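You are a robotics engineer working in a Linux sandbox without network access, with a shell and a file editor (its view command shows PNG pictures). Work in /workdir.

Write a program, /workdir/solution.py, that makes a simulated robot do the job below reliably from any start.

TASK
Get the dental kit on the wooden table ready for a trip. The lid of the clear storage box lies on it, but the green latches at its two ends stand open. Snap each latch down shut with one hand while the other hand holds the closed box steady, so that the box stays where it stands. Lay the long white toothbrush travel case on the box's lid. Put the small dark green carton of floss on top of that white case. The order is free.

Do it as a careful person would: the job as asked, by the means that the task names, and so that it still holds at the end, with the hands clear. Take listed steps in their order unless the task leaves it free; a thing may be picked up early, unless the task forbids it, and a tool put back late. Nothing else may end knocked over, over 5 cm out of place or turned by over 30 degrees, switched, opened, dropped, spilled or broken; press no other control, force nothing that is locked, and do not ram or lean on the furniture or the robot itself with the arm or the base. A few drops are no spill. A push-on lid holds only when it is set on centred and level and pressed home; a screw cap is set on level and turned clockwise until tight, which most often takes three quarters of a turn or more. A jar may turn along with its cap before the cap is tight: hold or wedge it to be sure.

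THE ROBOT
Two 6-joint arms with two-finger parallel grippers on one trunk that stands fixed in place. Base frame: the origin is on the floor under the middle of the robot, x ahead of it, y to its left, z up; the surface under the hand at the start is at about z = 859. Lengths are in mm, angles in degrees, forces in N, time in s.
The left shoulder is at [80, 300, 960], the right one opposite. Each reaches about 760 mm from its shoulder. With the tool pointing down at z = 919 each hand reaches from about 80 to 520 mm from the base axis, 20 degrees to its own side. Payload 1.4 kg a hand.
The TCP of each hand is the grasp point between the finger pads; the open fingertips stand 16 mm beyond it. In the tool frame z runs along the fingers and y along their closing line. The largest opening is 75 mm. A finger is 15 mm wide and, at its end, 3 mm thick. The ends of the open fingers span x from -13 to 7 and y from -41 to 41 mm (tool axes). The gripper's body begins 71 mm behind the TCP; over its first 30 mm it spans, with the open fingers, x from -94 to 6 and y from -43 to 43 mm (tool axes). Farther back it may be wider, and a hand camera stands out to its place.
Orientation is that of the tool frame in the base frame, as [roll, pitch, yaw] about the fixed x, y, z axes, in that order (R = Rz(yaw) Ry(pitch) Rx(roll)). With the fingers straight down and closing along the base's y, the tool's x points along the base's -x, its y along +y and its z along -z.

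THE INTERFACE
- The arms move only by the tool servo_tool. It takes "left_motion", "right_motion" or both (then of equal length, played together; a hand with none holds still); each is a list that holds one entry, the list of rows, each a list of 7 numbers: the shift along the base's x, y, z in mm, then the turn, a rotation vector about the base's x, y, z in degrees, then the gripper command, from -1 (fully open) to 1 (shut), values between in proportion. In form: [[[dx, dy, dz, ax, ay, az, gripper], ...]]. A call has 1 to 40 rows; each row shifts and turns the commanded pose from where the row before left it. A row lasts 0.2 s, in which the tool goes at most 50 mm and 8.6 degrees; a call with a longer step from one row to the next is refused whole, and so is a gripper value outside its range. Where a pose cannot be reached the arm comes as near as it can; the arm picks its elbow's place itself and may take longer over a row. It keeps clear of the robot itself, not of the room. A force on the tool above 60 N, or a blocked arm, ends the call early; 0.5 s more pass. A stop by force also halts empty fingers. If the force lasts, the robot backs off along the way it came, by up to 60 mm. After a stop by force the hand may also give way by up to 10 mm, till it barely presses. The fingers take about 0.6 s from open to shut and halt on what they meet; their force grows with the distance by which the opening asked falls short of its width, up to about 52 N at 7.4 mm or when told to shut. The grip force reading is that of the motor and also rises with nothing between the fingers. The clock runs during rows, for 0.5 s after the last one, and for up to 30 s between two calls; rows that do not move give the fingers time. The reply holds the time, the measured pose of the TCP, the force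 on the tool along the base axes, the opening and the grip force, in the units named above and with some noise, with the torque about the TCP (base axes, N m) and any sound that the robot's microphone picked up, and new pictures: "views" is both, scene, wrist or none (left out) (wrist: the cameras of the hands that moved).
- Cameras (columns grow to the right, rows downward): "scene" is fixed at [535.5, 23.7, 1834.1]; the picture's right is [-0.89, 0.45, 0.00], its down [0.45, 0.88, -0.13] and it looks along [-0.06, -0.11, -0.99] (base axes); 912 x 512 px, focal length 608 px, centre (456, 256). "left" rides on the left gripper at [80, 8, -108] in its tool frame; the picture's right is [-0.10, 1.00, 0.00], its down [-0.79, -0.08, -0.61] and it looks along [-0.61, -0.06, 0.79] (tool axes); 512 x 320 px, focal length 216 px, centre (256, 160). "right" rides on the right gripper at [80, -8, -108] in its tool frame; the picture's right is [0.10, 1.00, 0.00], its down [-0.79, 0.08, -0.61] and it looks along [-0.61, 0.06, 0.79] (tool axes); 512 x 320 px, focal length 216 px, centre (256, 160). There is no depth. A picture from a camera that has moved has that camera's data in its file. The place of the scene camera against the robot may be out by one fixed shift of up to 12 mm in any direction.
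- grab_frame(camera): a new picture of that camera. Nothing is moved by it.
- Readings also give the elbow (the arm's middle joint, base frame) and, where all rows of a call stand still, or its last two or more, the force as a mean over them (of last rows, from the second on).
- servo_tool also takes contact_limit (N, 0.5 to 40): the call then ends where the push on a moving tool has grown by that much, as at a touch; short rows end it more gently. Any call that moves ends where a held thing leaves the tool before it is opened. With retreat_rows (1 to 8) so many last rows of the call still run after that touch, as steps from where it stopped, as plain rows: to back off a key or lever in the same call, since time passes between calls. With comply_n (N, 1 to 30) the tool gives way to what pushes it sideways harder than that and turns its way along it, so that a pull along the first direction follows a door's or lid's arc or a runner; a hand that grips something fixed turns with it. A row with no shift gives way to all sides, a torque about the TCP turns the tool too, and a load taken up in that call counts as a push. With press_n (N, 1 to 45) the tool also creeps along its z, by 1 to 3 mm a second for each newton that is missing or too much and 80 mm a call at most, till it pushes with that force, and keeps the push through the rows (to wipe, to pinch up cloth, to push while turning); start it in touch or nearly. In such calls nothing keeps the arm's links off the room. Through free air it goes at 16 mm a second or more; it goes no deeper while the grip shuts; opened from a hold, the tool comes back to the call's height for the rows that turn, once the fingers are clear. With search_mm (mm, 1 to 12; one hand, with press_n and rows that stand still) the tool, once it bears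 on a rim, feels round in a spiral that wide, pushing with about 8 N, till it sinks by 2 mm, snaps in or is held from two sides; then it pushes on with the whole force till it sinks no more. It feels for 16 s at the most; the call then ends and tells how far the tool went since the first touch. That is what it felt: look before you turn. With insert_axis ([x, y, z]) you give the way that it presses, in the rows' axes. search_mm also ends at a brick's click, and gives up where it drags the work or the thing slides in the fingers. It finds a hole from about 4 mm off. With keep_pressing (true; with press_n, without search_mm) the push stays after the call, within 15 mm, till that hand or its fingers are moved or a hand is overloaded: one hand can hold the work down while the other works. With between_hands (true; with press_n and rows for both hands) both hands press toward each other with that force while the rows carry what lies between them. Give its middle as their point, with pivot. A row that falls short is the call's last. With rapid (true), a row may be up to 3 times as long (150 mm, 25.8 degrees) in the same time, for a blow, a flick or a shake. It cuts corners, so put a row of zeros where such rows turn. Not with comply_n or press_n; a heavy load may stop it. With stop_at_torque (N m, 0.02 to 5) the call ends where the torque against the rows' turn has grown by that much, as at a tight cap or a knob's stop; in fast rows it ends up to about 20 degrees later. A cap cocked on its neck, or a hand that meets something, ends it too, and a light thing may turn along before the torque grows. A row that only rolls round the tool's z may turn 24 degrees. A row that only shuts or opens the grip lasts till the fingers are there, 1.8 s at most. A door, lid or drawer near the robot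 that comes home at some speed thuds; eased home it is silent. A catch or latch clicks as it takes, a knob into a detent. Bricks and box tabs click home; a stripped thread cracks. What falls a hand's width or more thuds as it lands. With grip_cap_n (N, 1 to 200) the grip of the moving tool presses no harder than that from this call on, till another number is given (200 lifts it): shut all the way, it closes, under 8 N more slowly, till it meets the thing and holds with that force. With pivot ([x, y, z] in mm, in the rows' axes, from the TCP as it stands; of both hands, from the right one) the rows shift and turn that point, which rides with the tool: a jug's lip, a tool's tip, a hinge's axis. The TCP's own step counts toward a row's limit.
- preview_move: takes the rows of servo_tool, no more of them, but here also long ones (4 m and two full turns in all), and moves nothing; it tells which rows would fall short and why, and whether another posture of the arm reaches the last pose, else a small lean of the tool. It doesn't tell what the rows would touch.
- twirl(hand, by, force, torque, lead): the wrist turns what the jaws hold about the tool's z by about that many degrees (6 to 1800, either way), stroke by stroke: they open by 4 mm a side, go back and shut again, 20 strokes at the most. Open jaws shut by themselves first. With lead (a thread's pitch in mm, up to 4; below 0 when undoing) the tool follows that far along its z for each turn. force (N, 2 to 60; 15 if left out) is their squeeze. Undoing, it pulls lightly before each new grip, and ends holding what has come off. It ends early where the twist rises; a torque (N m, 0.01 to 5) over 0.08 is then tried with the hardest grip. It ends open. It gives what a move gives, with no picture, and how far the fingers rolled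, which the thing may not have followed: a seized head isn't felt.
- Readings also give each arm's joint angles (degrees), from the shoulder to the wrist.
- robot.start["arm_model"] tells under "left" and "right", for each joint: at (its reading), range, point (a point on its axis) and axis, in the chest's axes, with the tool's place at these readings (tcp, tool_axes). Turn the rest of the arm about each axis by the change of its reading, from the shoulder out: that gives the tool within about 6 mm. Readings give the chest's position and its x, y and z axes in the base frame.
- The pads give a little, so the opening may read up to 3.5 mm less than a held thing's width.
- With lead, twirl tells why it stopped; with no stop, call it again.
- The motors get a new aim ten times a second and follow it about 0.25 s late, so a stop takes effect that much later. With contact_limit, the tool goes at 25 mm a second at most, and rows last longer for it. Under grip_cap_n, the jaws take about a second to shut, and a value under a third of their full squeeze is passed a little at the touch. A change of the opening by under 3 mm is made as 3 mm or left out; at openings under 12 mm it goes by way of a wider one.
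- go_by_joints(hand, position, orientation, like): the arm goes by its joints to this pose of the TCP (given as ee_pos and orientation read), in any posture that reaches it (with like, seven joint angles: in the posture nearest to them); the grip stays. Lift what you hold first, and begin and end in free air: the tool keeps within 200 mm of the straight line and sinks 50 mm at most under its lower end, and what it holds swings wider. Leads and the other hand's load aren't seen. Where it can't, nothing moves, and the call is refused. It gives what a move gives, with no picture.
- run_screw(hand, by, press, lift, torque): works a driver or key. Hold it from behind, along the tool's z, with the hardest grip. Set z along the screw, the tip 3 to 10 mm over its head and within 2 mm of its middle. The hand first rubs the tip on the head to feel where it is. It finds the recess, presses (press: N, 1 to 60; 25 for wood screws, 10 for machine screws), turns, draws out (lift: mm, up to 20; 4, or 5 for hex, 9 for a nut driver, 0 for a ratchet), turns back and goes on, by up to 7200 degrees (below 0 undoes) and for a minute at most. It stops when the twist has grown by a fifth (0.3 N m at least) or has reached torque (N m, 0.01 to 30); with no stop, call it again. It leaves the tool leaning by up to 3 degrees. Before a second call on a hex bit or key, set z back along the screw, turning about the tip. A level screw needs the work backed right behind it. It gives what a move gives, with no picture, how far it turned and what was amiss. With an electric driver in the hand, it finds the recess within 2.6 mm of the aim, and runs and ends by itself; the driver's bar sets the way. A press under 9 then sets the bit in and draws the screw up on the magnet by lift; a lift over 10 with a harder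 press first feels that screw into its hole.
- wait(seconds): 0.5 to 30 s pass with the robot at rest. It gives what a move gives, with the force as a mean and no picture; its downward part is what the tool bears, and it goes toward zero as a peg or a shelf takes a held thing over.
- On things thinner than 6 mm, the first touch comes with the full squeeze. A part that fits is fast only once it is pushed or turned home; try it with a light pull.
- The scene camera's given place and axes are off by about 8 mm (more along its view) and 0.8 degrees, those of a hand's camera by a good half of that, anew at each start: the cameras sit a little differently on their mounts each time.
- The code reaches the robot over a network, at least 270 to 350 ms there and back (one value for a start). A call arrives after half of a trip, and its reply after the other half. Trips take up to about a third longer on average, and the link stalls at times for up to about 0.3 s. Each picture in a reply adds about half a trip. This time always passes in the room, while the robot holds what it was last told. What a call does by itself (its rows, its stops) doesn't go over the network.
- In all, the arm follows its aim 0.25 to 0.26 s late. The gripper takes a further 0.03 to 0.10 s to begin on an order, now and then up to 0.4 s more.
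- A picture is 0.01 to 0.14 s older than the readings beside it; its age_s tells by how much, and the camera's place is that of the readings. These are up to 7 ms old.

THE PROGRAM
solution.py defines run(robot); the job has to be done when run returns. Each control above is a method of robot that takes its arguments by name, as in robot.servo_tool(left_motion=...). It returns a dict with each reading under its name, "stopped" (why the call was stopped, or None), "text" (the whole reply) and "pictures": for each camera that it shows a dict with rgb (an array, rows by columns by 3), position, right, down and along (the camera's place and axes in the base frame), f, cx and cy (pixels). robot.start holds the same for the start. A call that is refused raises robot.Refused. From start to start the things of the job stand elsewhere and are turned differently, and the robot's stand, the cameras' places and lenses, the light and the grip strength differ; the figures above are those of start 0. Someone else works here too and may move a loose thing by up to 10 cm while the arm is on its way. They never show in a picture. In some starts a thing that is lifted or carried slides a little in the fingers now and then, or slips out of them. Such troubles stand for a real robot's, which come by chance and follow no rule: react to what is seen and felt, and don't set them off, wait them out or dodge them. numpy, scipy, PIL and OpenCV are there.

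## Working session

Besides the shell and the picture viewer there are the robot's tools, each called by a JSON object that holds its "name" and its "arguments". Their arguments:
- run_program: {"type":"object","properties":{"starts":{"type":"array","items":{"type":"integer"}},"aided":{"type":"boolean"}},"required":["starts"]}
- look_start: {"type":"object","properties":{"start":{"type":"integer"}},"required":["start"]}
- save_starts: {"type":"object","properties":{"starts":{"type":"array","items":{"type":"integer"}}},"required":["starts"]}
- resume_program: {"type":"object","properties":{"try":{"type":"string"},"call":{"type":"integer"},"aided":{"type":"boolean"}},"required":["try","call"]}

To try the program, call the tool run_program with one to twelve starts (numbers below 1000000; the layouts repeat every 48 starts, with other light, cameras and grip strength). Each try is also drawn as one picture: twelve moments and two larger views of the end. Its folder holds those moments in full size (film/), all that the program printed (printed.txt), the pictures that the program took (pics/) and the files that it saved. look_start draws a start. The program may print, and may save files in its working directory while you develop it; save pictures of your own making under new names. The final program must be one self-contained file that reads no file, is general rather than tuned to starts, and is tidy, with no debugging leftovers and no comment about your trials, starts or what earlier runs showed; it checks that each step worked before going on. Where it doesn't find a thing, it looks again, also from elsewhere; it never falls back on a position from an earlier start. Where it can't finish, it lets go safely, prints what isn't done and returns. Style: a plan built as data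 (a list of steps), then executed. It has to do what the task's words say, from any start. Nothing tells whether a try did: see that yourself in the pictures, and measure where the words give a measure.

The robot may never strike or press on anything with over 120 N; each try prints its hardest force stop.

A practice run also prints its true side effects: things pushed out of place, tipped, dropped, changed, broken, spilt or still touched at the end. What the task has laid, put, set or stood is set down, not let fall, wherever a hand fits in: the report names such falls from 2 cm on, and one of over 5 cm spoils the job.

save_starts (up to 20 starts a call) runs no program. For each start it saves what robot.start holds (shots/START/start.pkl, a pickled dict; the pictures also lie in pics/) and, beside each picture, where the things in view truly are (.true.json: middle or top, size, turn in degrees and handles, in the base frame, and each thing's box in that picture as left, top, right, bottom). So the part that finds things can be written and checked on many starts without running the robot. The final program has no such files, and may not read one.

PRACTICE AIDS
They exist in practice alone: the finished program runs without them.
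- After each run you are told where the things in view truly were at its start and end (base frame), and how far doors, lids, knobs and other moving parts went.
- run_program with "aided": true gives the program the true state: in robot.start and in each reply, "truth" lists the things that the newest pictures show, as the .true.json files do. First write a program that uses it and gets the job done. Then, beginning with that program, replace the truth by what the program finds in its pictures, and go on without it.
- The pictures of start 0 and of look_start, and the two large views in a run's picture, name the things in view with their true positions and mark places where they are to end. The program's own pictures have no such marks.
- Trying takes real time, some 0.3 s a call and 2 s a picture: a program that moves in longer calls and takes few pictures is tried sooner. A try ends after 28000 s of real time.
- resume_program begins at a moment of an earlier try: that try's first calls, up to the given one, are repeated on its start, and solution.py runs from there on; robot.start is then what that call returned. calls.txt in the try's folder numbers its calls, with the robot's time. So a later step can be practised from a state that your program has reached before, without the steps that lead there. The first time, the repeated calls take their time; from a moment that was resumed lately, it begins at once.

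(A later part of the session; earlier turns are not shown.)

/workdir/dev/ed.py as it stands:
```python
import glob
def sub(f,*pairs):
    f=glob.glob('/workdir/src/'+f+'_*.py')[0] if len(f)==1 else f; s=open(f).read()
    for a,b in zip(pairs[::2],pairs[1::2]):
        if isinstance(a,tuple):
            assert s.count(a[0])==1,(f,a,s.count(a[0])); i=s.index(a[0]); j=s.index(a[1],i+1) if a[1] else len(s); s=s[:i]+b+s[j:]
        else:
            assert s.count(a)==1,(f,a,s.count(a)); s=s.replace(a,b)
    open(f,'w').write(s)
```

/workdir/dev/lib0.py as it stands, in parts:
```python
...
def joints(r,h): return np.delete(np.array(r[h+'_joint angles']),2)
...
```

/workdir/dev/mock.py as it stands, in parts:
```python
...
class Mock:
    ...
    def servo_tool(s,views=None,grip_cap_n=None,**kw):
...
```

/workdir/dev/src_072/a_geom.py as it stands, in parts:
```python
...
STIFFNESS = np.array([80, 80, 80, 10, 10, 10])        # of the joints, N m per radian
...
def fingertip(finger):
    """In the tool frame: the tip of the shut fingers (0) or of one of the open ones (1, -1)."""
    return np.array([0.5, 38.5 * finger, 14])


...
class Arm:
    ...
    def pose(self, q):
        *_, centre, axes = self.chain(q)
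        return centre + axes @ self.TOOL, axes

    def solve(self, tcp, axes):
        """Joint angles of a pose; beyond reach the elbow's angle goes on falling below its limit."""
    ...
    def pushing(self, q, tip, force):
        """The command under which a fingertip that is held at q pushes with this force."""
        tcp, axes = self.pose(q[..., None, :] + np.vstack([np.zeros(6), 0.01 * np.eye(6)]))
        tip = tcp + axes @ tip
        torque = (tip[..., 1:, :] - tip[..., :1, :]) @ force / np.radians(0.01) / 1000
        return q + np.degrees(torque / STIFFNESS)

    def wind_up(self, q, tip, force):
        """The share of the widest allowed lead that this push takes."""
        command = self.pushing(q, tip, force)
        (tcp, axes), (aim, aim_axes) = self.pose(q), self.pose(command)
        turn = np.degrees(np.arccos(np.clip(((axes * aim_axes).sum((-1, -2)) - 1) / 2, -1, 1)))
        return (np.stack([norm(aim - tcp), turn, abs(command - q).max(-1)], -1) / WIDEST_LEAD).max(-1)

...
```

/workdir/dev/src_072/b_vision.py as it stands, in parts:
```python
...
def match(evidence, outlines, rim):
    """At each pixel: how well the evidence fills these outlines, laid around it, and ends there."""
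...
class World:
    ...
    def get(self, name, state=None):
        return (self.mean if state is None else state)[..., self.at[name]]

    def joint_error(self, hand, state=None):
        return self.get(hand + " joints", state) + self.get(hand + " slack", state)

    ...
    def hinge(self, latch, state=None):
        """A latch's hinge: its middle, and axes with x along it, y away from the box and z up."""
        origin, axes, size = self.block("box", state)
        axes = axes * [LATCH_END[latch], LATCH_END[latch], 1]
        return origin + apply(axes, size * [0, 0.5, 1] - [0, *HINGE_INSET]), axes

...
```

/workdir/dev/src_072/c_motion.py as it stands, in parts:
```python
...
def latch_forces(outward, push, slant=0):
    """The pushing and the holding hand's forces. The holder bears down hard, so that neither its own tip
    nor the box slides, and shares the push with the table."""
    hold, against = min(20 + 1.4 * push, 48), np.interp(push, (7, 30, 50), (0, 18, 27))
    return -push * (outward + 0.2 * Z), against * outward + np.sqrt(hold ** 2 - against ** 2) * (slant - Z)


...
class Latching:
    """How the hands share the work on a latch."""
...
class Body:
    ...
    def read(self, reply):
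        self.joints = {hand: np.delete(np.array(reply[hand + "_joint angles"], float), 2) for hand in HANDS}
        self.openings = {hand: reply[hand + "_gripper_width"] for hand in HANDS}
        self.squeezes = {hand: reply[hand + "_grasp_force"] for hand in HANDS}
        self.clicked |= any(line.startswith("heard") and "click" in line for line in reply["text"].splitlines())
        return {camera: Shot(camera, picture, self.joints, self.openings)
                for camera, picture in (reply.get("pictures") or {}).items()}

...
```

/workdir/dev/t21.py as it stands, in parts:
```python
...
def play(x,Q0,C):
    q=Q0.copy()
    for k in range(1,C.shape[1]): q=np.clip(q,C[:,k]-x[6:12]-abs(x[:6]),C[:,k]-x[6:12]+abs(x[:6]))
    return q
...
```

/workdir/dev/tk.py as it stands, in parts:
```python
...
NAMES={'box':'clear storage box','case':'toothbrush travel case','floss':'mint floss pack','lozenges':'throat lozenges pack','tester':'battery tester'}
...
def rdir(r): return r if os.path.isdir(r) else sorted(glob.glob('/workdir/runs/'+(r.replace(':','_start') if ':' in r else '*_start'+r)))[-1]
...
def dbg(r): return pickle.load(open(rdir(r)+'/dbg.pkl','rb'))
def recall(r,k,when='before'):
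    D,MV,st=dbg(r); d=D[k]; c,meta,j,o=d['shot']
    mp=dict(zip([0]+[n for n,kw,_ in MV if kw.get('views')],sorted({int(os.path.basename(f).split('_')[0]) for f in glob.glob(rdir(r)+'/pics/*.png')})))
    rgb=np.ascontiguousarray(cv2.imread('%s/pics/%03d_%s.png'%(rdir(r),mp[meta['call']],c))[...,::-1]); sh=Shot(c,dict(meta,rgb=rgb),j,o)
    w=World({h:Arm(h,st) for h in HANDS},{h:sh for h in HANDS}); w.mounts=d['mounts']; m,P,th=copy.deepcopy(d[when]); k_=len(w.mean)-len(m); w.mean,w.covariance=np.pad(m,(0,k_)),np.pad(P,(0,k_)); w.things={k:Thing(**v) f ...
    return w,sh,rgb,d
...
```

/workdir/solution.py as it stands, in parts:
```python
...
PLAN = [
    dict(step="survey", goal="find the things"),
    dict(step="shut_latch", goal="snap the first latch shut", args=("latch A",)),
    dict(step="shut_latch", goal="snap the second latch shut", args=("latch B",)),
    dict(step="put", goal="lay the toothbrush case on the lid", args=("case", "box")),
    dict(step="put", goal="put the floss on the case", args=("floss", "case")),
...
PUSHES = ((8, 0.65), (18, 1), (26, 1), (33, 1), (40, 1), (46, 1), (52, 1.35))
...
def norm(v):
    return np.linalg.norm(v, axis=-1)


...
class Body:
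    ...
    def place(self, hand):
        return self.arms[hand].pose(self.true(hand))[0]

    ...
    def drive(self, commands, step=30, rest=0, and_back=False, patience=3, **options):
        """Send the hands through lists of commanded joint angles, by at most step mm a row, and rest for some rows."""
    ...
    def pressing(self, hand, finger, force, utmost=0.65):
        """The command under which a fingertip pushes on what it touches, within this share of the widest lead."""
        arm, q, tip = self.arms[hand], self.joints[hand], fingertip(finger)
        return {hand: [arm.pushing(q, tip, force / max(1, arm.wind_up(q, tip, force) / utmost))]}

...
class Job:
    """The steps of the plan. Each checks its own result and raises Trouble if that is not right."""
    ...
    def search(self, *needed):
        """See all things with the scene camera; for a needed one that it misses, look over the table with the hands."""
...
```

```bash
cd /workdir; for s in 44 47 42; do echo "=== $s"; sed -n '/^shut_latch/,/^put/p' runs/073_start$s/log.txt | grep -E 'plan|push|TROUBLE|^   #' | sed -E 's/ +/ /g; s/\[ /[/g; s/\.[0-9]?//g; s/ \]/]/g; s/ +/ /g' | cut -c1-130; done; cat dev/t81.py
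```

```text
=== 44
 plan latch A left right 1 [-77 -16 -21 -22] [8 -17 147 -22 -174]
 push #32 [-21 9 -19] [-2 3 0] [-18 -181 -3] [1 0 28]
 push #33 [-22 8 -19] [-2 4 1] [-17 -180 -3] [-1 -1 29]
 #34 None ['heard: click']
 push #34 [-22 4 -20] [-4 0 1] [-17 -182 -3] [0 -1 30]
 plan latch B left right 0 [-23 -30 -165 3] [32 -0 -39 -4 -93]
 push #54 [6 8 -27] [-1 5 1] [-8 -93 2] [0 1 24]
 push #55 [8 3 -28] [2 5 -1] [-9 -98 2] [2 3 24]
 push #56 [25 -22 -27] [-3 -2 -1] [-10 -118 1] [0 -3 24]
TROUBLE the hold on the box slips #56
 plan latch B left right 0 [-21 -27 -169 4] [40 -4 -55 -6 -138]
 push #81 [6 8 -26] [-3 6 2] [-10 -136 2] [0 -1 24]
 push #82 [6 7 -26] [-3 5 1] [-10 -137 1] [1 -1 23]
 push #83 [7 6 -27] [-4 3 0] [-11 -139 1] [2 0 22]
 push #84 [25 -14 -23] [0 -1 -2] [-12 -156 1] [1 -5 23]
TROUBLE the hold on the box slips #84
 plan latch B left right 0 [-20 -34 -162 1] [40 -4 -57 -20 -128]
 push #110 [1 8 -27] [-2 4 0] [-23 -126 1] [2 -4 24]
 push #111 [1 7 -28] [-1 2 0] [-23 -126 1] [3 -6 26]
 push #112 [2 6 -29] [2 8 -2] [-24 -127 1] [2 0 24]
 #113 None ['heard: click']
 push #113 [3 1 -31] [-3 -2 -3] [-24 -127 1] [1 -5 25]
=== 47
 plan latch A right left 0 [23 -35 164 -5] [-35 -2 48 -0 -92]
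 push #30 [-6 8 -27] [1 7 1] [2 -89 -1] [-1 2 22]
 push #31 [-7 6 -30] [1 6 0] [3 -89 -1] [-1 3 23]
 #32 None ['heard: click']
 push #32 [-8 2 -31] [0 5 -1] [3 -90 -1] [-2 -2 25]
 plan latch B right left -1 [77 -23 22 19] [-9 -22 59 19 -182]
 push #53 [21 18 -16] [0 7 1] [16 -189 -10] [1 1 27]
 push #54 [21 17 -17] [3 -1 3] [17 -191 -10] [0 0 27]
 #55 None ['left hand out of reach, approached as far as the arm can: row 7 (row 7: the arm would meet the other arm; short by 5 m
 push #55 [18 7 -19] [1 21 5] [15 -190 -13] [0 -13 36]
TROUBLE a move ended early (out of reach) #55
 plan latch B left right 1 [-76 -9 -16 -19] [12 -9 166 -16 -177]
 push #85 [-17 9 -16] [0 8 1] [-11 -183 -5] [2 -2 29]
 push #86 [-18 8 -17] [2 0 0] [-11 -184 -5] [1 -1 30]
 push #87 [-18 7 -18] [-3 14 1] [-12 -185 -5] [3 -3 28]
 push #88 [-18 5 -17] [1 -4 1] [-12 -187 -5] [1 -1 31]
 #89 stopped in row 11 (left hand): the arm was blocked (hand on something outside); the commanded pose is now the measured one ['
 push #89 [-16 15 -29] [0 5 -2] [-16 -181 7] [0 -3 4]
TROUBLE a move ended early (stopped in row 11 (left hand): the arm was blocked (hand on something outside); the commanded pose is 
 plan latch B right left -1 [76 1 50 21] [-8 -25 -146 20 -185]
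 push #121 [19 11 -16] [0 10 2] [20 -193 -3] [2 1 27]
 push #122 [19 10 -18] [2 -1 2] [20 -193 -2] [1 1 26]
 push #123 [21 9 -18] [3 -2 2] [20 -195 -2] [0 -2 27]
 push #124 [21 7 -17] [4 -4 1] [19 -197 -2] [1 -2 29]
 push #125 [22 6 -19] [2 -1 1] [18 -198 -2] [3 -1 30]
 push #126 [21 5 -19] [0 7 2] [18 -199 -2] [3 -2 30]
 #127 stopped in row 14 (right hand): the arm was blocked (hand on something outside); the commanded pose is now the measured one 
 push #127 [10 -0 -30] [0 5 3] [19 -189 10] [-2 -4 7]
TROUBLE a move ended early (stopped in row 14 (right hand): the arm was blocked (hand on something outside); the commanded pose is
=== 42
 plan latch A left right 0 [-24 -21 120 -0] [34 -21 -81 -50 -220]
 push #30 [-5 7 -31] [1 6 0] [-53 -221 -3] [-3 -1 17]
 push #31 [-5 3 -33] [1 7 1] [-53 -224 -3] [-6 -3 17]
 #32 None ['heard: click']
 push #32 [-5 -7 -35] [-4 1 -1] [-55 -230 -3] [-6 -4 19]
 plan latch B right left 0 [36 -27 -83 4] [-25 -16 111 12 -183]
 push #53 [5 1 -28] [-7 4 1] [17 -185 -6] [-1 0 27]
 push #54 [6 -1 -31] [-5 4 0] [17 -186 -6] [2 -1 25]
 #55 None ['heard: click']
 push #55 [9 -5 -33] [7 6 -3] [17 -186 -6] [-2 -1 27]
from tk import *
for run in sys.argv[1:]:
    D,MV,S=dbg(run); last=None; o=[]
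    for d in D:
        t=d['truth'][NAMES['box']]; v=(*t['centre'][:2],t['yaw'])
        if v!=last: o.append('#%d %s'%(d['shot'][1]['call'],np.array(v).astype(int))); last=v
    print(run,*o)
```

```bash
cd /workdir/dev; python3 t81.py 073:44 073:47 073:42; sed -n '/plan latch B right left -1 \[ *77/,/plan latch B left/p' ../runs/073_start47/log.txt | grep -E ' go |^   #|make_safe' | sed -E 's/ +/ /g' | cut -c1-200; python3 - <<'E'
from tk import *
D,MV,S=dbg('073:47')
print([k for k in S]); print(D[5]['truth'][NAMES['box']]); print([ (k,v) for k,v in D[5]['truth'].items() if 'latch' in k][0])
E
for f in t8[0-9].py t9[0-8].py; do echo "$f: $(grep -v '^from\|^import' $f | head -1 | cut -c1-70)"; done | head -0
```

```text
073:44 #0 [486 -89  96] #42 [484 -88  96] #66 [504 -91  84] #95 [530 -91  68] #122 [532 -92  68]
073:47 #0 [ 519   65 -104] #40 [ 520   65 -104] #67 [429  78 -87] #101 [424  80 -87] #137 [409  76 -91]
073:42 #0 [ 619  191 -175] #39 [ 620  181 -175] #65 [ 620  182 -176]
 go right #44 err [-1. -0. -1.1] F [-6.5 -2.6 -0.3]
 go left #46 err [-0.5 -1.1 -2.1] F [ 2.9 -0.9 2.4]
 go right #49 err [-0. 0. 1.2] F [3. 0.2 1.2]
 go right #50 err [ 2.9 -2.1 17.1] F [6.9 0.4 1.7]
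 go right #52 err [12.6 -5.9 2.9] F [10.9 2.4 -0.5]
 #55 None ['left hand out of reach, approached as far as the arm can: row 7 (row 7: the arm would meet the other arm; short by 5.0 mm and 1.0 degrees)']
 go right #59 err [-1.5 2.4 2.2] F [-7.8 -1. -0.2]
 go right #60 err [ 0.6 -1.2 -1. ] F [ 7.6 2.2 -0.4]
 go left #61 err [-0.2 -1.5 1. ] F [-3.9 2.2 -2.9]
make_safe () #61 cpu 24
 go left #63 err [-0.8 0.6 -0.9] F [ 2.3 -0.6 2. ]
 go right #64 err [ 0.2 -0.4 -3.2] F [ 7.3 2.1 -0.5]
['stopped', 'text', 't', 'left_ee_pos', 'left_orientation', 'left_force', 'left_torque', 'left_gripper_width', 'left_grasp_force', 'left_joint angles', 'left_elbow', 'right_ee_pos', 'right_orientation', 'right_force', 'right_torque', 'right_gripper_width', 'right_grasp_force', 'right_joint angles', 'right_elbow', 'chest position', 'chest axes', 'truth', 'arm_model']
{'name': 'clear storage box', 'centre': [519.0, 65.0, 903.0], 'size': [150.0, 262.0, 70.0], 'yaw': -104.0, 'tilt': 0, 'foot_top_z': [868.0, 938.0]}
('clear box front latch', {'name': 'clear box front latch', 'centre': [383.0, 104.0, 950.0], 'handles': [[376.0, 106.0, 953.0]], 'moves': 'turns', 'axis': [0.24, 0.97, 0.0], 'pivot': [395.0, 96.0, 945.0], 'now': 90.0, 'shut_open': [0.0, 90.0]})
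```

```bash
cd /workdir/dev; cat > t111.py <<'E'
from tk import *
import re
def ways(run):
    L=open(rdir(run)+'/log.txt').read().split('\n'); out=[]; 
    for l in L:
        m=re.match(r'\s+plan (latch \w) (\w+) (\w+) (-?\d) \[(.*)\] \[(.*)\]',l)
        if m: out.append([Latching(m[1],m[2],m[3],int(m[4]),np.array(m[5].split(),float),np.array(m[6].split(),float)),None,[]])
        m=re.match(r'\s+(\d+) observe',l)
        if m and out and not out[-1][2]: out[-1][1]=int(m[1])
        m=re.match(r'\s+push #(\d+)',l)
        if m: out[-1][2].append(int(m[1]))
    return [o for o in out if o[2]]
def J(r,h): return np.delete(np.array(r[h+'_joint angles'],float),2)
def jac(arm,q,tip):
    p,A=arm.pose(q+np.vstack([np.zeros(6),.01*np.eye(6)])); p=p+A@tip; return (p[1:]-p[0]).T/np.radians(.01)/1000
if __name__=='__main__':
  for run in sys.argv[1:]:
    D,MV,S=dbg(run); R={n:r for n,kw,r in MV}
    for way,k,calls in ways(run):
        w,sh,rgb,d=recall(run,k,'after'); o,A=w.hinge(way.latch); print(run,way.latch,way.pusher,len(calls))
        r=R[calls[0]]
        for h,f,i in((way.pusher,way.finger,0),(way.holder,0,1)):
            arm=w.arms[h]; q=J(r,h); Jm=A.T@jac(arm,q,fingertip(f)); C=Jm/STIFFNESS@Jm.T*1000
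            F=latch_forces(A[:,1],26)[i]; wu=arm.wind_up(q,fingertip(f),F)
            tq=np.radians(arm.pushing(q,fingertip(f),F/max(1,wu/(.94 if i else 1)))-q)*STIFFNESS
            Jt=A.T@jac(arm,q+w.joint_error(h),fingertip(f)); Ft=np.linalg.solve(Jt/STIFFNESS@Jt.T,Jt/STIFFNESS@tq)
            print('   ',h,'q',q.round(),'C',np.diag(C),'wu %.2f'%wu,'F',Ft,'tq',tq[3:])
E
python3 t111.py 073:44 073:42; python3 - <<'E'
from tk import *
D,MV,S=dbg('073:47')
for n,kw,r in MV:
    if 55<=n<=58: print(n,r['t'],kw.get('hand'),[len(v[0]) for k,v in kw.items() if 'motion' in k],r['stopped'],r['left_ee_pos'],r['right_ee_pos'],r['left_force'],r['right_force'])
    if n==55: print(r['text'][:420]); print(MV[n-2][2]['t'])
E
```

```text
073:44 latch A left 3
    left q [19. 64. 51. -6. 32. 42.] C [3.7 6.7 9.1] wu 0.84 F [  0.3 -25.9  -4.8] tq [ 3.3 -4.2  1.4]
    right q [  37.   17.   98.   50.   93. -109.] C [6.3 6.1 4.3] wu 0.55 F [ -0.6  16.8 -45. ] tq [ 0.5 -1.1  0. ]
073:44 latch B left 3
    left q [  66.   20.  110.   14.  106. -103.] C [5.9 4.7 7.2] wu 0.63 F [  0.6 -26.   -5.1] tq [-0.6  3.2  0.1]
    right q [ 9. 37. 73. 65. 58. 54.] C [4.  5.4 4.4] wu 1.08 F [ -0.3  11.3 -40. ] tq [ 2.4  4.8 -1.1]
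073:44 latch B left 4
    left q [  60.   18.  111.   17.  101. -110.] C [6.6 4.4 7. ] wu 0.52 F [  0.7 -25.9  -5.2] tq [-2.1  2.6 -0.1]
    right q [ 6. 47. 61. 64. 50. 67.] C [3.7 4.8 5.6] wu 1.19 F [  0.1  10.3 -36.3] tq [ 2.4  4.8 -1. ]
073:44 latch B left 4
    left q [  56.   16.  117.    9.  105. -111.] C [6.6 3.7 7.4] wu 0.57 F [  0.6 -25.7  -5.3] tq [-2.9  1.  -0.4]
    right q [ 4. 48. 60. 66. 50. 67.] C [3.4 5.2 5.5] wu 1.11 F [  0.5  11.1 -38.8] tq [ 2.4  4.8 -1. ]
073:42 latch A left 3
    left q [-16.  49.  61.  56.  60. 112.] C [4.7 5.9 6.4] wu 0.59 F [ -0.1 -25.8  -5.2] tq [ 1.4 -3.  -0.6]
    right q [ 29.  58.  43.  42.  71. 112.] C [ 5.9  5.8 10. ] wu 1.41 F [ -0.4   9.4 -30.5] tq [ 4.   1.2 -0.6]
073:42 latch B right 3
    right q [ 22.  59.  51.  28.  68. 109.] C [ 5.4  6.1 10.5] wu 0.61 F [ -0.3 -25.9  -5.4] tq [-0.5 -2.7 -0.2]
    left q [ -6.  50.  52.  66.  64. 112.] C [5.3 5.8 6.2] wu 0.94 F [ -0.5  14.8 -45.6] tq [ 2.9  3.  -0.3]
55 148.3 None [19, 19] None [450.4, 69.4, 952.3] [630.0, 29.1, 952.6] [-13.0, 3.1, 36.5] [20.1, -6.0, 4.8]
t: 148.3
left_ee_pos: [450.4, 69.4, 952.3]
left_orientation: [-157.7, 3.4, -122.9]
left_force: [-13.0, 3.1, 36.5]
left_torque: [-0.36, 0.04, -0.08]
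left_gripper_width: 0.0
left_grasp_force: 40.7
left_joint angles: [25.1, 21.0, 0.0, 89.5, 47.0, 90.1, 81.5]
left_elbow: [164.0, 251.0, 1206.1]
left hand out of reach, approached as far as the arm can: row 7 (row 7: the arm would meet the other arm; short by 5.0 mm and 1.0
146.1
56 149.4 left [] None [424.2, 64.8, 968.2] [578.6, 59.5, 952.2] [-7.0, 3.4, 8.3] [14.6, -1.1, 6.2]
57 150.5 right [] None [441.5, 63.8, 968.6] [628.1, 29.9, 936.3] [-4.7, 1.3, 4.8] [2.5, 0.4, -0.5]
58 152.3 None [5, 5] None [438.7, 64.2, 964.0] [628.6, 28.6, 936.8] [-2.0, -0.1, 20.2] [4.4, 0.5, -1.3]
```

```bash
cd /workdir/dev; grep -l "hold, against = min(20 + 1.4 \* push, 48), np.interp(push, (7, 30, 50), (0, 18, 27))" ../runs/*/solution.py | sed 's/.*runs\///; s/_.*//' | sort | uniq -c | tr '\n' ' '; cat > t112.py <<'E'
from t111 import *
import subprocess
rows=[]
for d_ in sorted(glob.glob('/workdir/runs/0[5-9]*_start*')):
    if not os.path.exists(d_+'/dbg.pkl') or '(7, 30, 50), (0, 18, 27)' not in open(d_+'/solution.py').read(): continue
    try: D,MV,S=dbg(d_); W=ways(d_)
    except Exception: continue
    R={n:r for n,kw,r in MV}; seen=set()
    for way,k,calls in W:
        first=way.latch not in seen; seen.add(way.latch)
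        w,sh,rgb,d=recall(d_,k,'after'); o,A=w.hinge(way.latch); arm=w.arms[way.holder]; q=J(R[calls[0]],way.holder)
        P=np.array([[(lambda p,T:(p+T@fingertip(f)-o)@A)(*w.arms[h].pose(J(R[c],h)+w.joint_error(h))) for h,f in((way.pusher,way.finger),(way.holder,0))] for c in [calls[0]-1]+calls if not R[c]['stopped']])
        wu=arm.wind_up(q,fingertip(0),latch_forces(A[:,1],26)[1])
        t0=d['truth'][NAMES['box']]; t1=next((e['truth'][NAMES['box']] for e in D if e['shot'][1]['call']>calls[-1]),t0)
        mv=(np.array(t1['centre'])-t0['centre'])@A
        rows.append(dict(run=d_[14:],latch=way.latch,first=first,n=len(calls),wu=wu,P=P,mv=mv,yaw=t1['yaw']-t0['yaw'],way=way,click=any('click' in R[c]['text'] for c in calls),out=A[:,1]))
pickle.dump([{k:v for k,v in r.items() if k!='way'} for r in rows],open('t112.pkl','wb'))
print(len(rows),'pushes needed',np.bincount([r['n'] for r in rows]),'wu pct',np.percentile([r['wu'] for r in rows],[10,50,75,90,97]).round(2).tolist())
for i in range(1,7):
    d=np.array([r['P'][i+1,1]-r['P'][i,1] for r in rows if len(r['P'])>i+1 and r['first']])
    if len(d): print(PUSHES[i][0],len(d),'dy',np.percentile(d[:,1],[0,5,25,50,75,95,100]),'|dx|',np.percentile(abs(d[:,0]),[50,95,100]))
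m=np.array([r['mv'][:2] for r in rows]); print('true dy',np.percentile(m[:,1],[0,3,10,25,50,75,95,100]))
for r in rows:
    if abs(r['P'][-1,1]-r['P'][1,1])[:2].max()>5.5 or norm(r['mv'])>5: print(r['run'],r['latch'][-1],r['first']*1,r['n'],r['click']*1,'wu %.2f'%r['wu'],'dy',np.diff(r['P'][:,1,1]).round().astype(int),'dx',np.diff(r['P'][:,1,0]).round().astype(int),'true',r['mv'][:2].round(),r['yaw'])
E
python3 t112.py
```

```text
      8 056       8 058      10 059      12 063      12 069      12 070       4 071      12 072       3 073 154 pushes needed [ 0 17 58 57 20  1  0  1] wu pct [0.62, 0.81, 0.94, 1.06, 1.14]
18 133 dy [-4.8 -2.3 -1.2 -0.7 -0.3  0.4  6. ] |dx| [0.4 1.3 5.6]
26 75 dy [-20.5  -2.4  -1.2  -0.7  -0.2   0.4  64.6] |dx| [ 0.4  1.8 77.4]
33 18 dy [-2.2 -1.6 -1.3 -0.8 -0.4  0.3  0.5] |dx| [0.2 0.7 1.1]
true dy [-91.7 -13.   -4.1  -2.2  -1.3  -1.    0.    0.2]
055_start102 B 1 3 0 wu 1.21 dy [ 2  6 65] dx [ 2  6 77] true [ 14. -63.] 37.0
055_start105 B 1 2 1 wu 0.64 dy [-4 -1] dx [ 0 -1] true [ 4. -4.] -2.0
056_start105 B 1 2 1 wu 0.62 dy [-5 -1] dx [0 0] true [  7. -10.] -4.0
056_start150 A 1 3 1 wu 0.78 dy [-3 -2 -1] dx [-3  0 -2] true [-1. -5.] 1.0
056_start153 B 1 2 1 wu 0.62 dy [-9 -2] dx [0 0] true [  6. -11.] -5.0
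058_start130 B 1 2 1 wu 0.77 dy [-6 -1] dx [4 0] true [ 0. -6.] -1.0
059_start149 B 1 2 1 wu 0.78 dy [-2 -1] dx [5 0] true [ 3. -5.] 0.0
063_start157 B 1 3 1 wu 1.10 dy [ 2 -2 -4] dx [ 0 -1  1] true [-0. -8.] -2.0
070_start175 A 1 3 1 wu 0.90 dy [ 0 -4 -2] dx [-3  0  0] true [ 1. -4.] 0.0
073_start42 A 1 3 1 wu 1.41 dy [ 0 -3 -6] dx [-2  0 -2] true [  0. -10.] 0.0
073_start44 B 1 3 0 wu 1.08 dy [  1  -5 -20] dx [-1 -1 -2] true [ -6. -19.] -12.0
073_start44 B 0 4 0 wu 1.19 dy [  3  -1  -2 -18] dx [ 0  0 -1 -1] true [  2. -26.] -16.0
073_start47 B 1 3 0 wu 0.67 dy [-4 -1  1] dx [-1  1 -2] true [  7. -92.] 17.0
073_start47 B 0 5 0 wu 0.67 dy [-3 -1 -2 -1] dx [ 3  0 -1  0] true [-2. -5.] 0.0
073_start47 B 0 7 1 wu 0.72 dy [-5  0 -2 -2 -1 -1] dx [-2  0 -1 -1 -1  0] true [  3. -15.] -4.0
```

```bash
cd /workdir; cat > dev/x6.py <<'E'

# ---- friction experiment
_snap=Job.snap_latch
def snap2(self,way):
    _snap(self,way)
    body,axes=self.body,self.world.hinge(way.latch)[1]; out=axes[:,1]; f=open('exp.txt','a')
    def go(P,A,N,back=True):
        push,hold=-P*(out+.2*Z),A*out-N*Z
        wp=body.arms[way.pusher].wind_up(body.joints[way.pusher],fingertip(way.finger),push); wh=body.arms[way.holder].wind_up(body.joints[way.holder],fingertip(0),hold)
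        if max(wp,wh)>.96: return None
        p=body.place(way.holder)
        body.drive(body.pressing(way.pusher,way.finger,push,1)|body.pressing(way.holder,0,hold,1),15,rest=3,and_back=back)
        return ((body.place(way.holder)-p)@axes)[:2]
    try:
        go(5,2,28,False)
        for kind,series in(('table',[(m+2,2,28) for m in(5,7,9,11,13,15,17,19)]),('pad',[(a+2,a,28) for a in(8,11,14,17,20,23,26)])):
            o=[]
            for P,A,N in series:
                d=go(P,A,N)
                if d is None: break
                o.append('%d:%.0f/%.1f'%(P-A if kind=='table' else A,*d))
                if norm(d)>4: break
            print(way.latch[-1],kind,*o,file=f,flush=True)
            go(5,2,28,False)
    except Trouble as t: print('T',str(t)[:40],file=f,flush=True)
Job.snap_latch=snap2
del PLAN[3:]
E
cd dev; python3 - <<'E'
from ed import sub
sub('a','from contextlib import suppress\n','import re\nfrom contextlib import suppress\n')
sub('c','self.command, self.adrift = dict(self.joints), set()','self.command, self.adrift = dict(self.joints), []',
'for hand in sorted(self.adrift):','for hand in list(self.adrift):',
('''            reply = self.robot.servo_tool(**{hand + "_motion"''','''                if patience and'''),
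'''            reply, shots = play(pieces)
            short = re.search(r"out of reach\\D*(\\d*)", reply["text"])
            if short and and_back and not reply["stopped"]:     # the hands still press, and have to ease off together
                play({hand: q[int(short[1] or 1)::-1] for hand, q in pieces.items()})
            if reply["stopped"] or short:
                self.command.update({hand: self.joints[hand] for hand in paths})
                self.adrift += [hand for hand in paths if hand not in self.adrift]
''',
'''        def along(path, marks):''','''        def play(pieces):
            motions = {hand + "_motion": [rows(hand, q).tolist()] for hand, q in pieces.items()}
            reply = self.robot.servo_tool(**motions, **options)
            return reply, self.read(reply)

        def along(path, marks):''')
E
cd ..; cat src/[a-d]_*.py dev/x6.py dev/hook.py > solution.py; python3 -m py_compile solution.py; grep -h -o "out of reach, [^']*" runs/0[3-7]*/log.txt | sed -E 's/[0-9.]+/N/g' | sort | uniq -c | sort -rn | cut -c1-220 | head -6
```

```text
      1 out of reach, approached as far as the arm can: row N (row N: the arm would meet the other arm; short by N mm and N degrees)
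```

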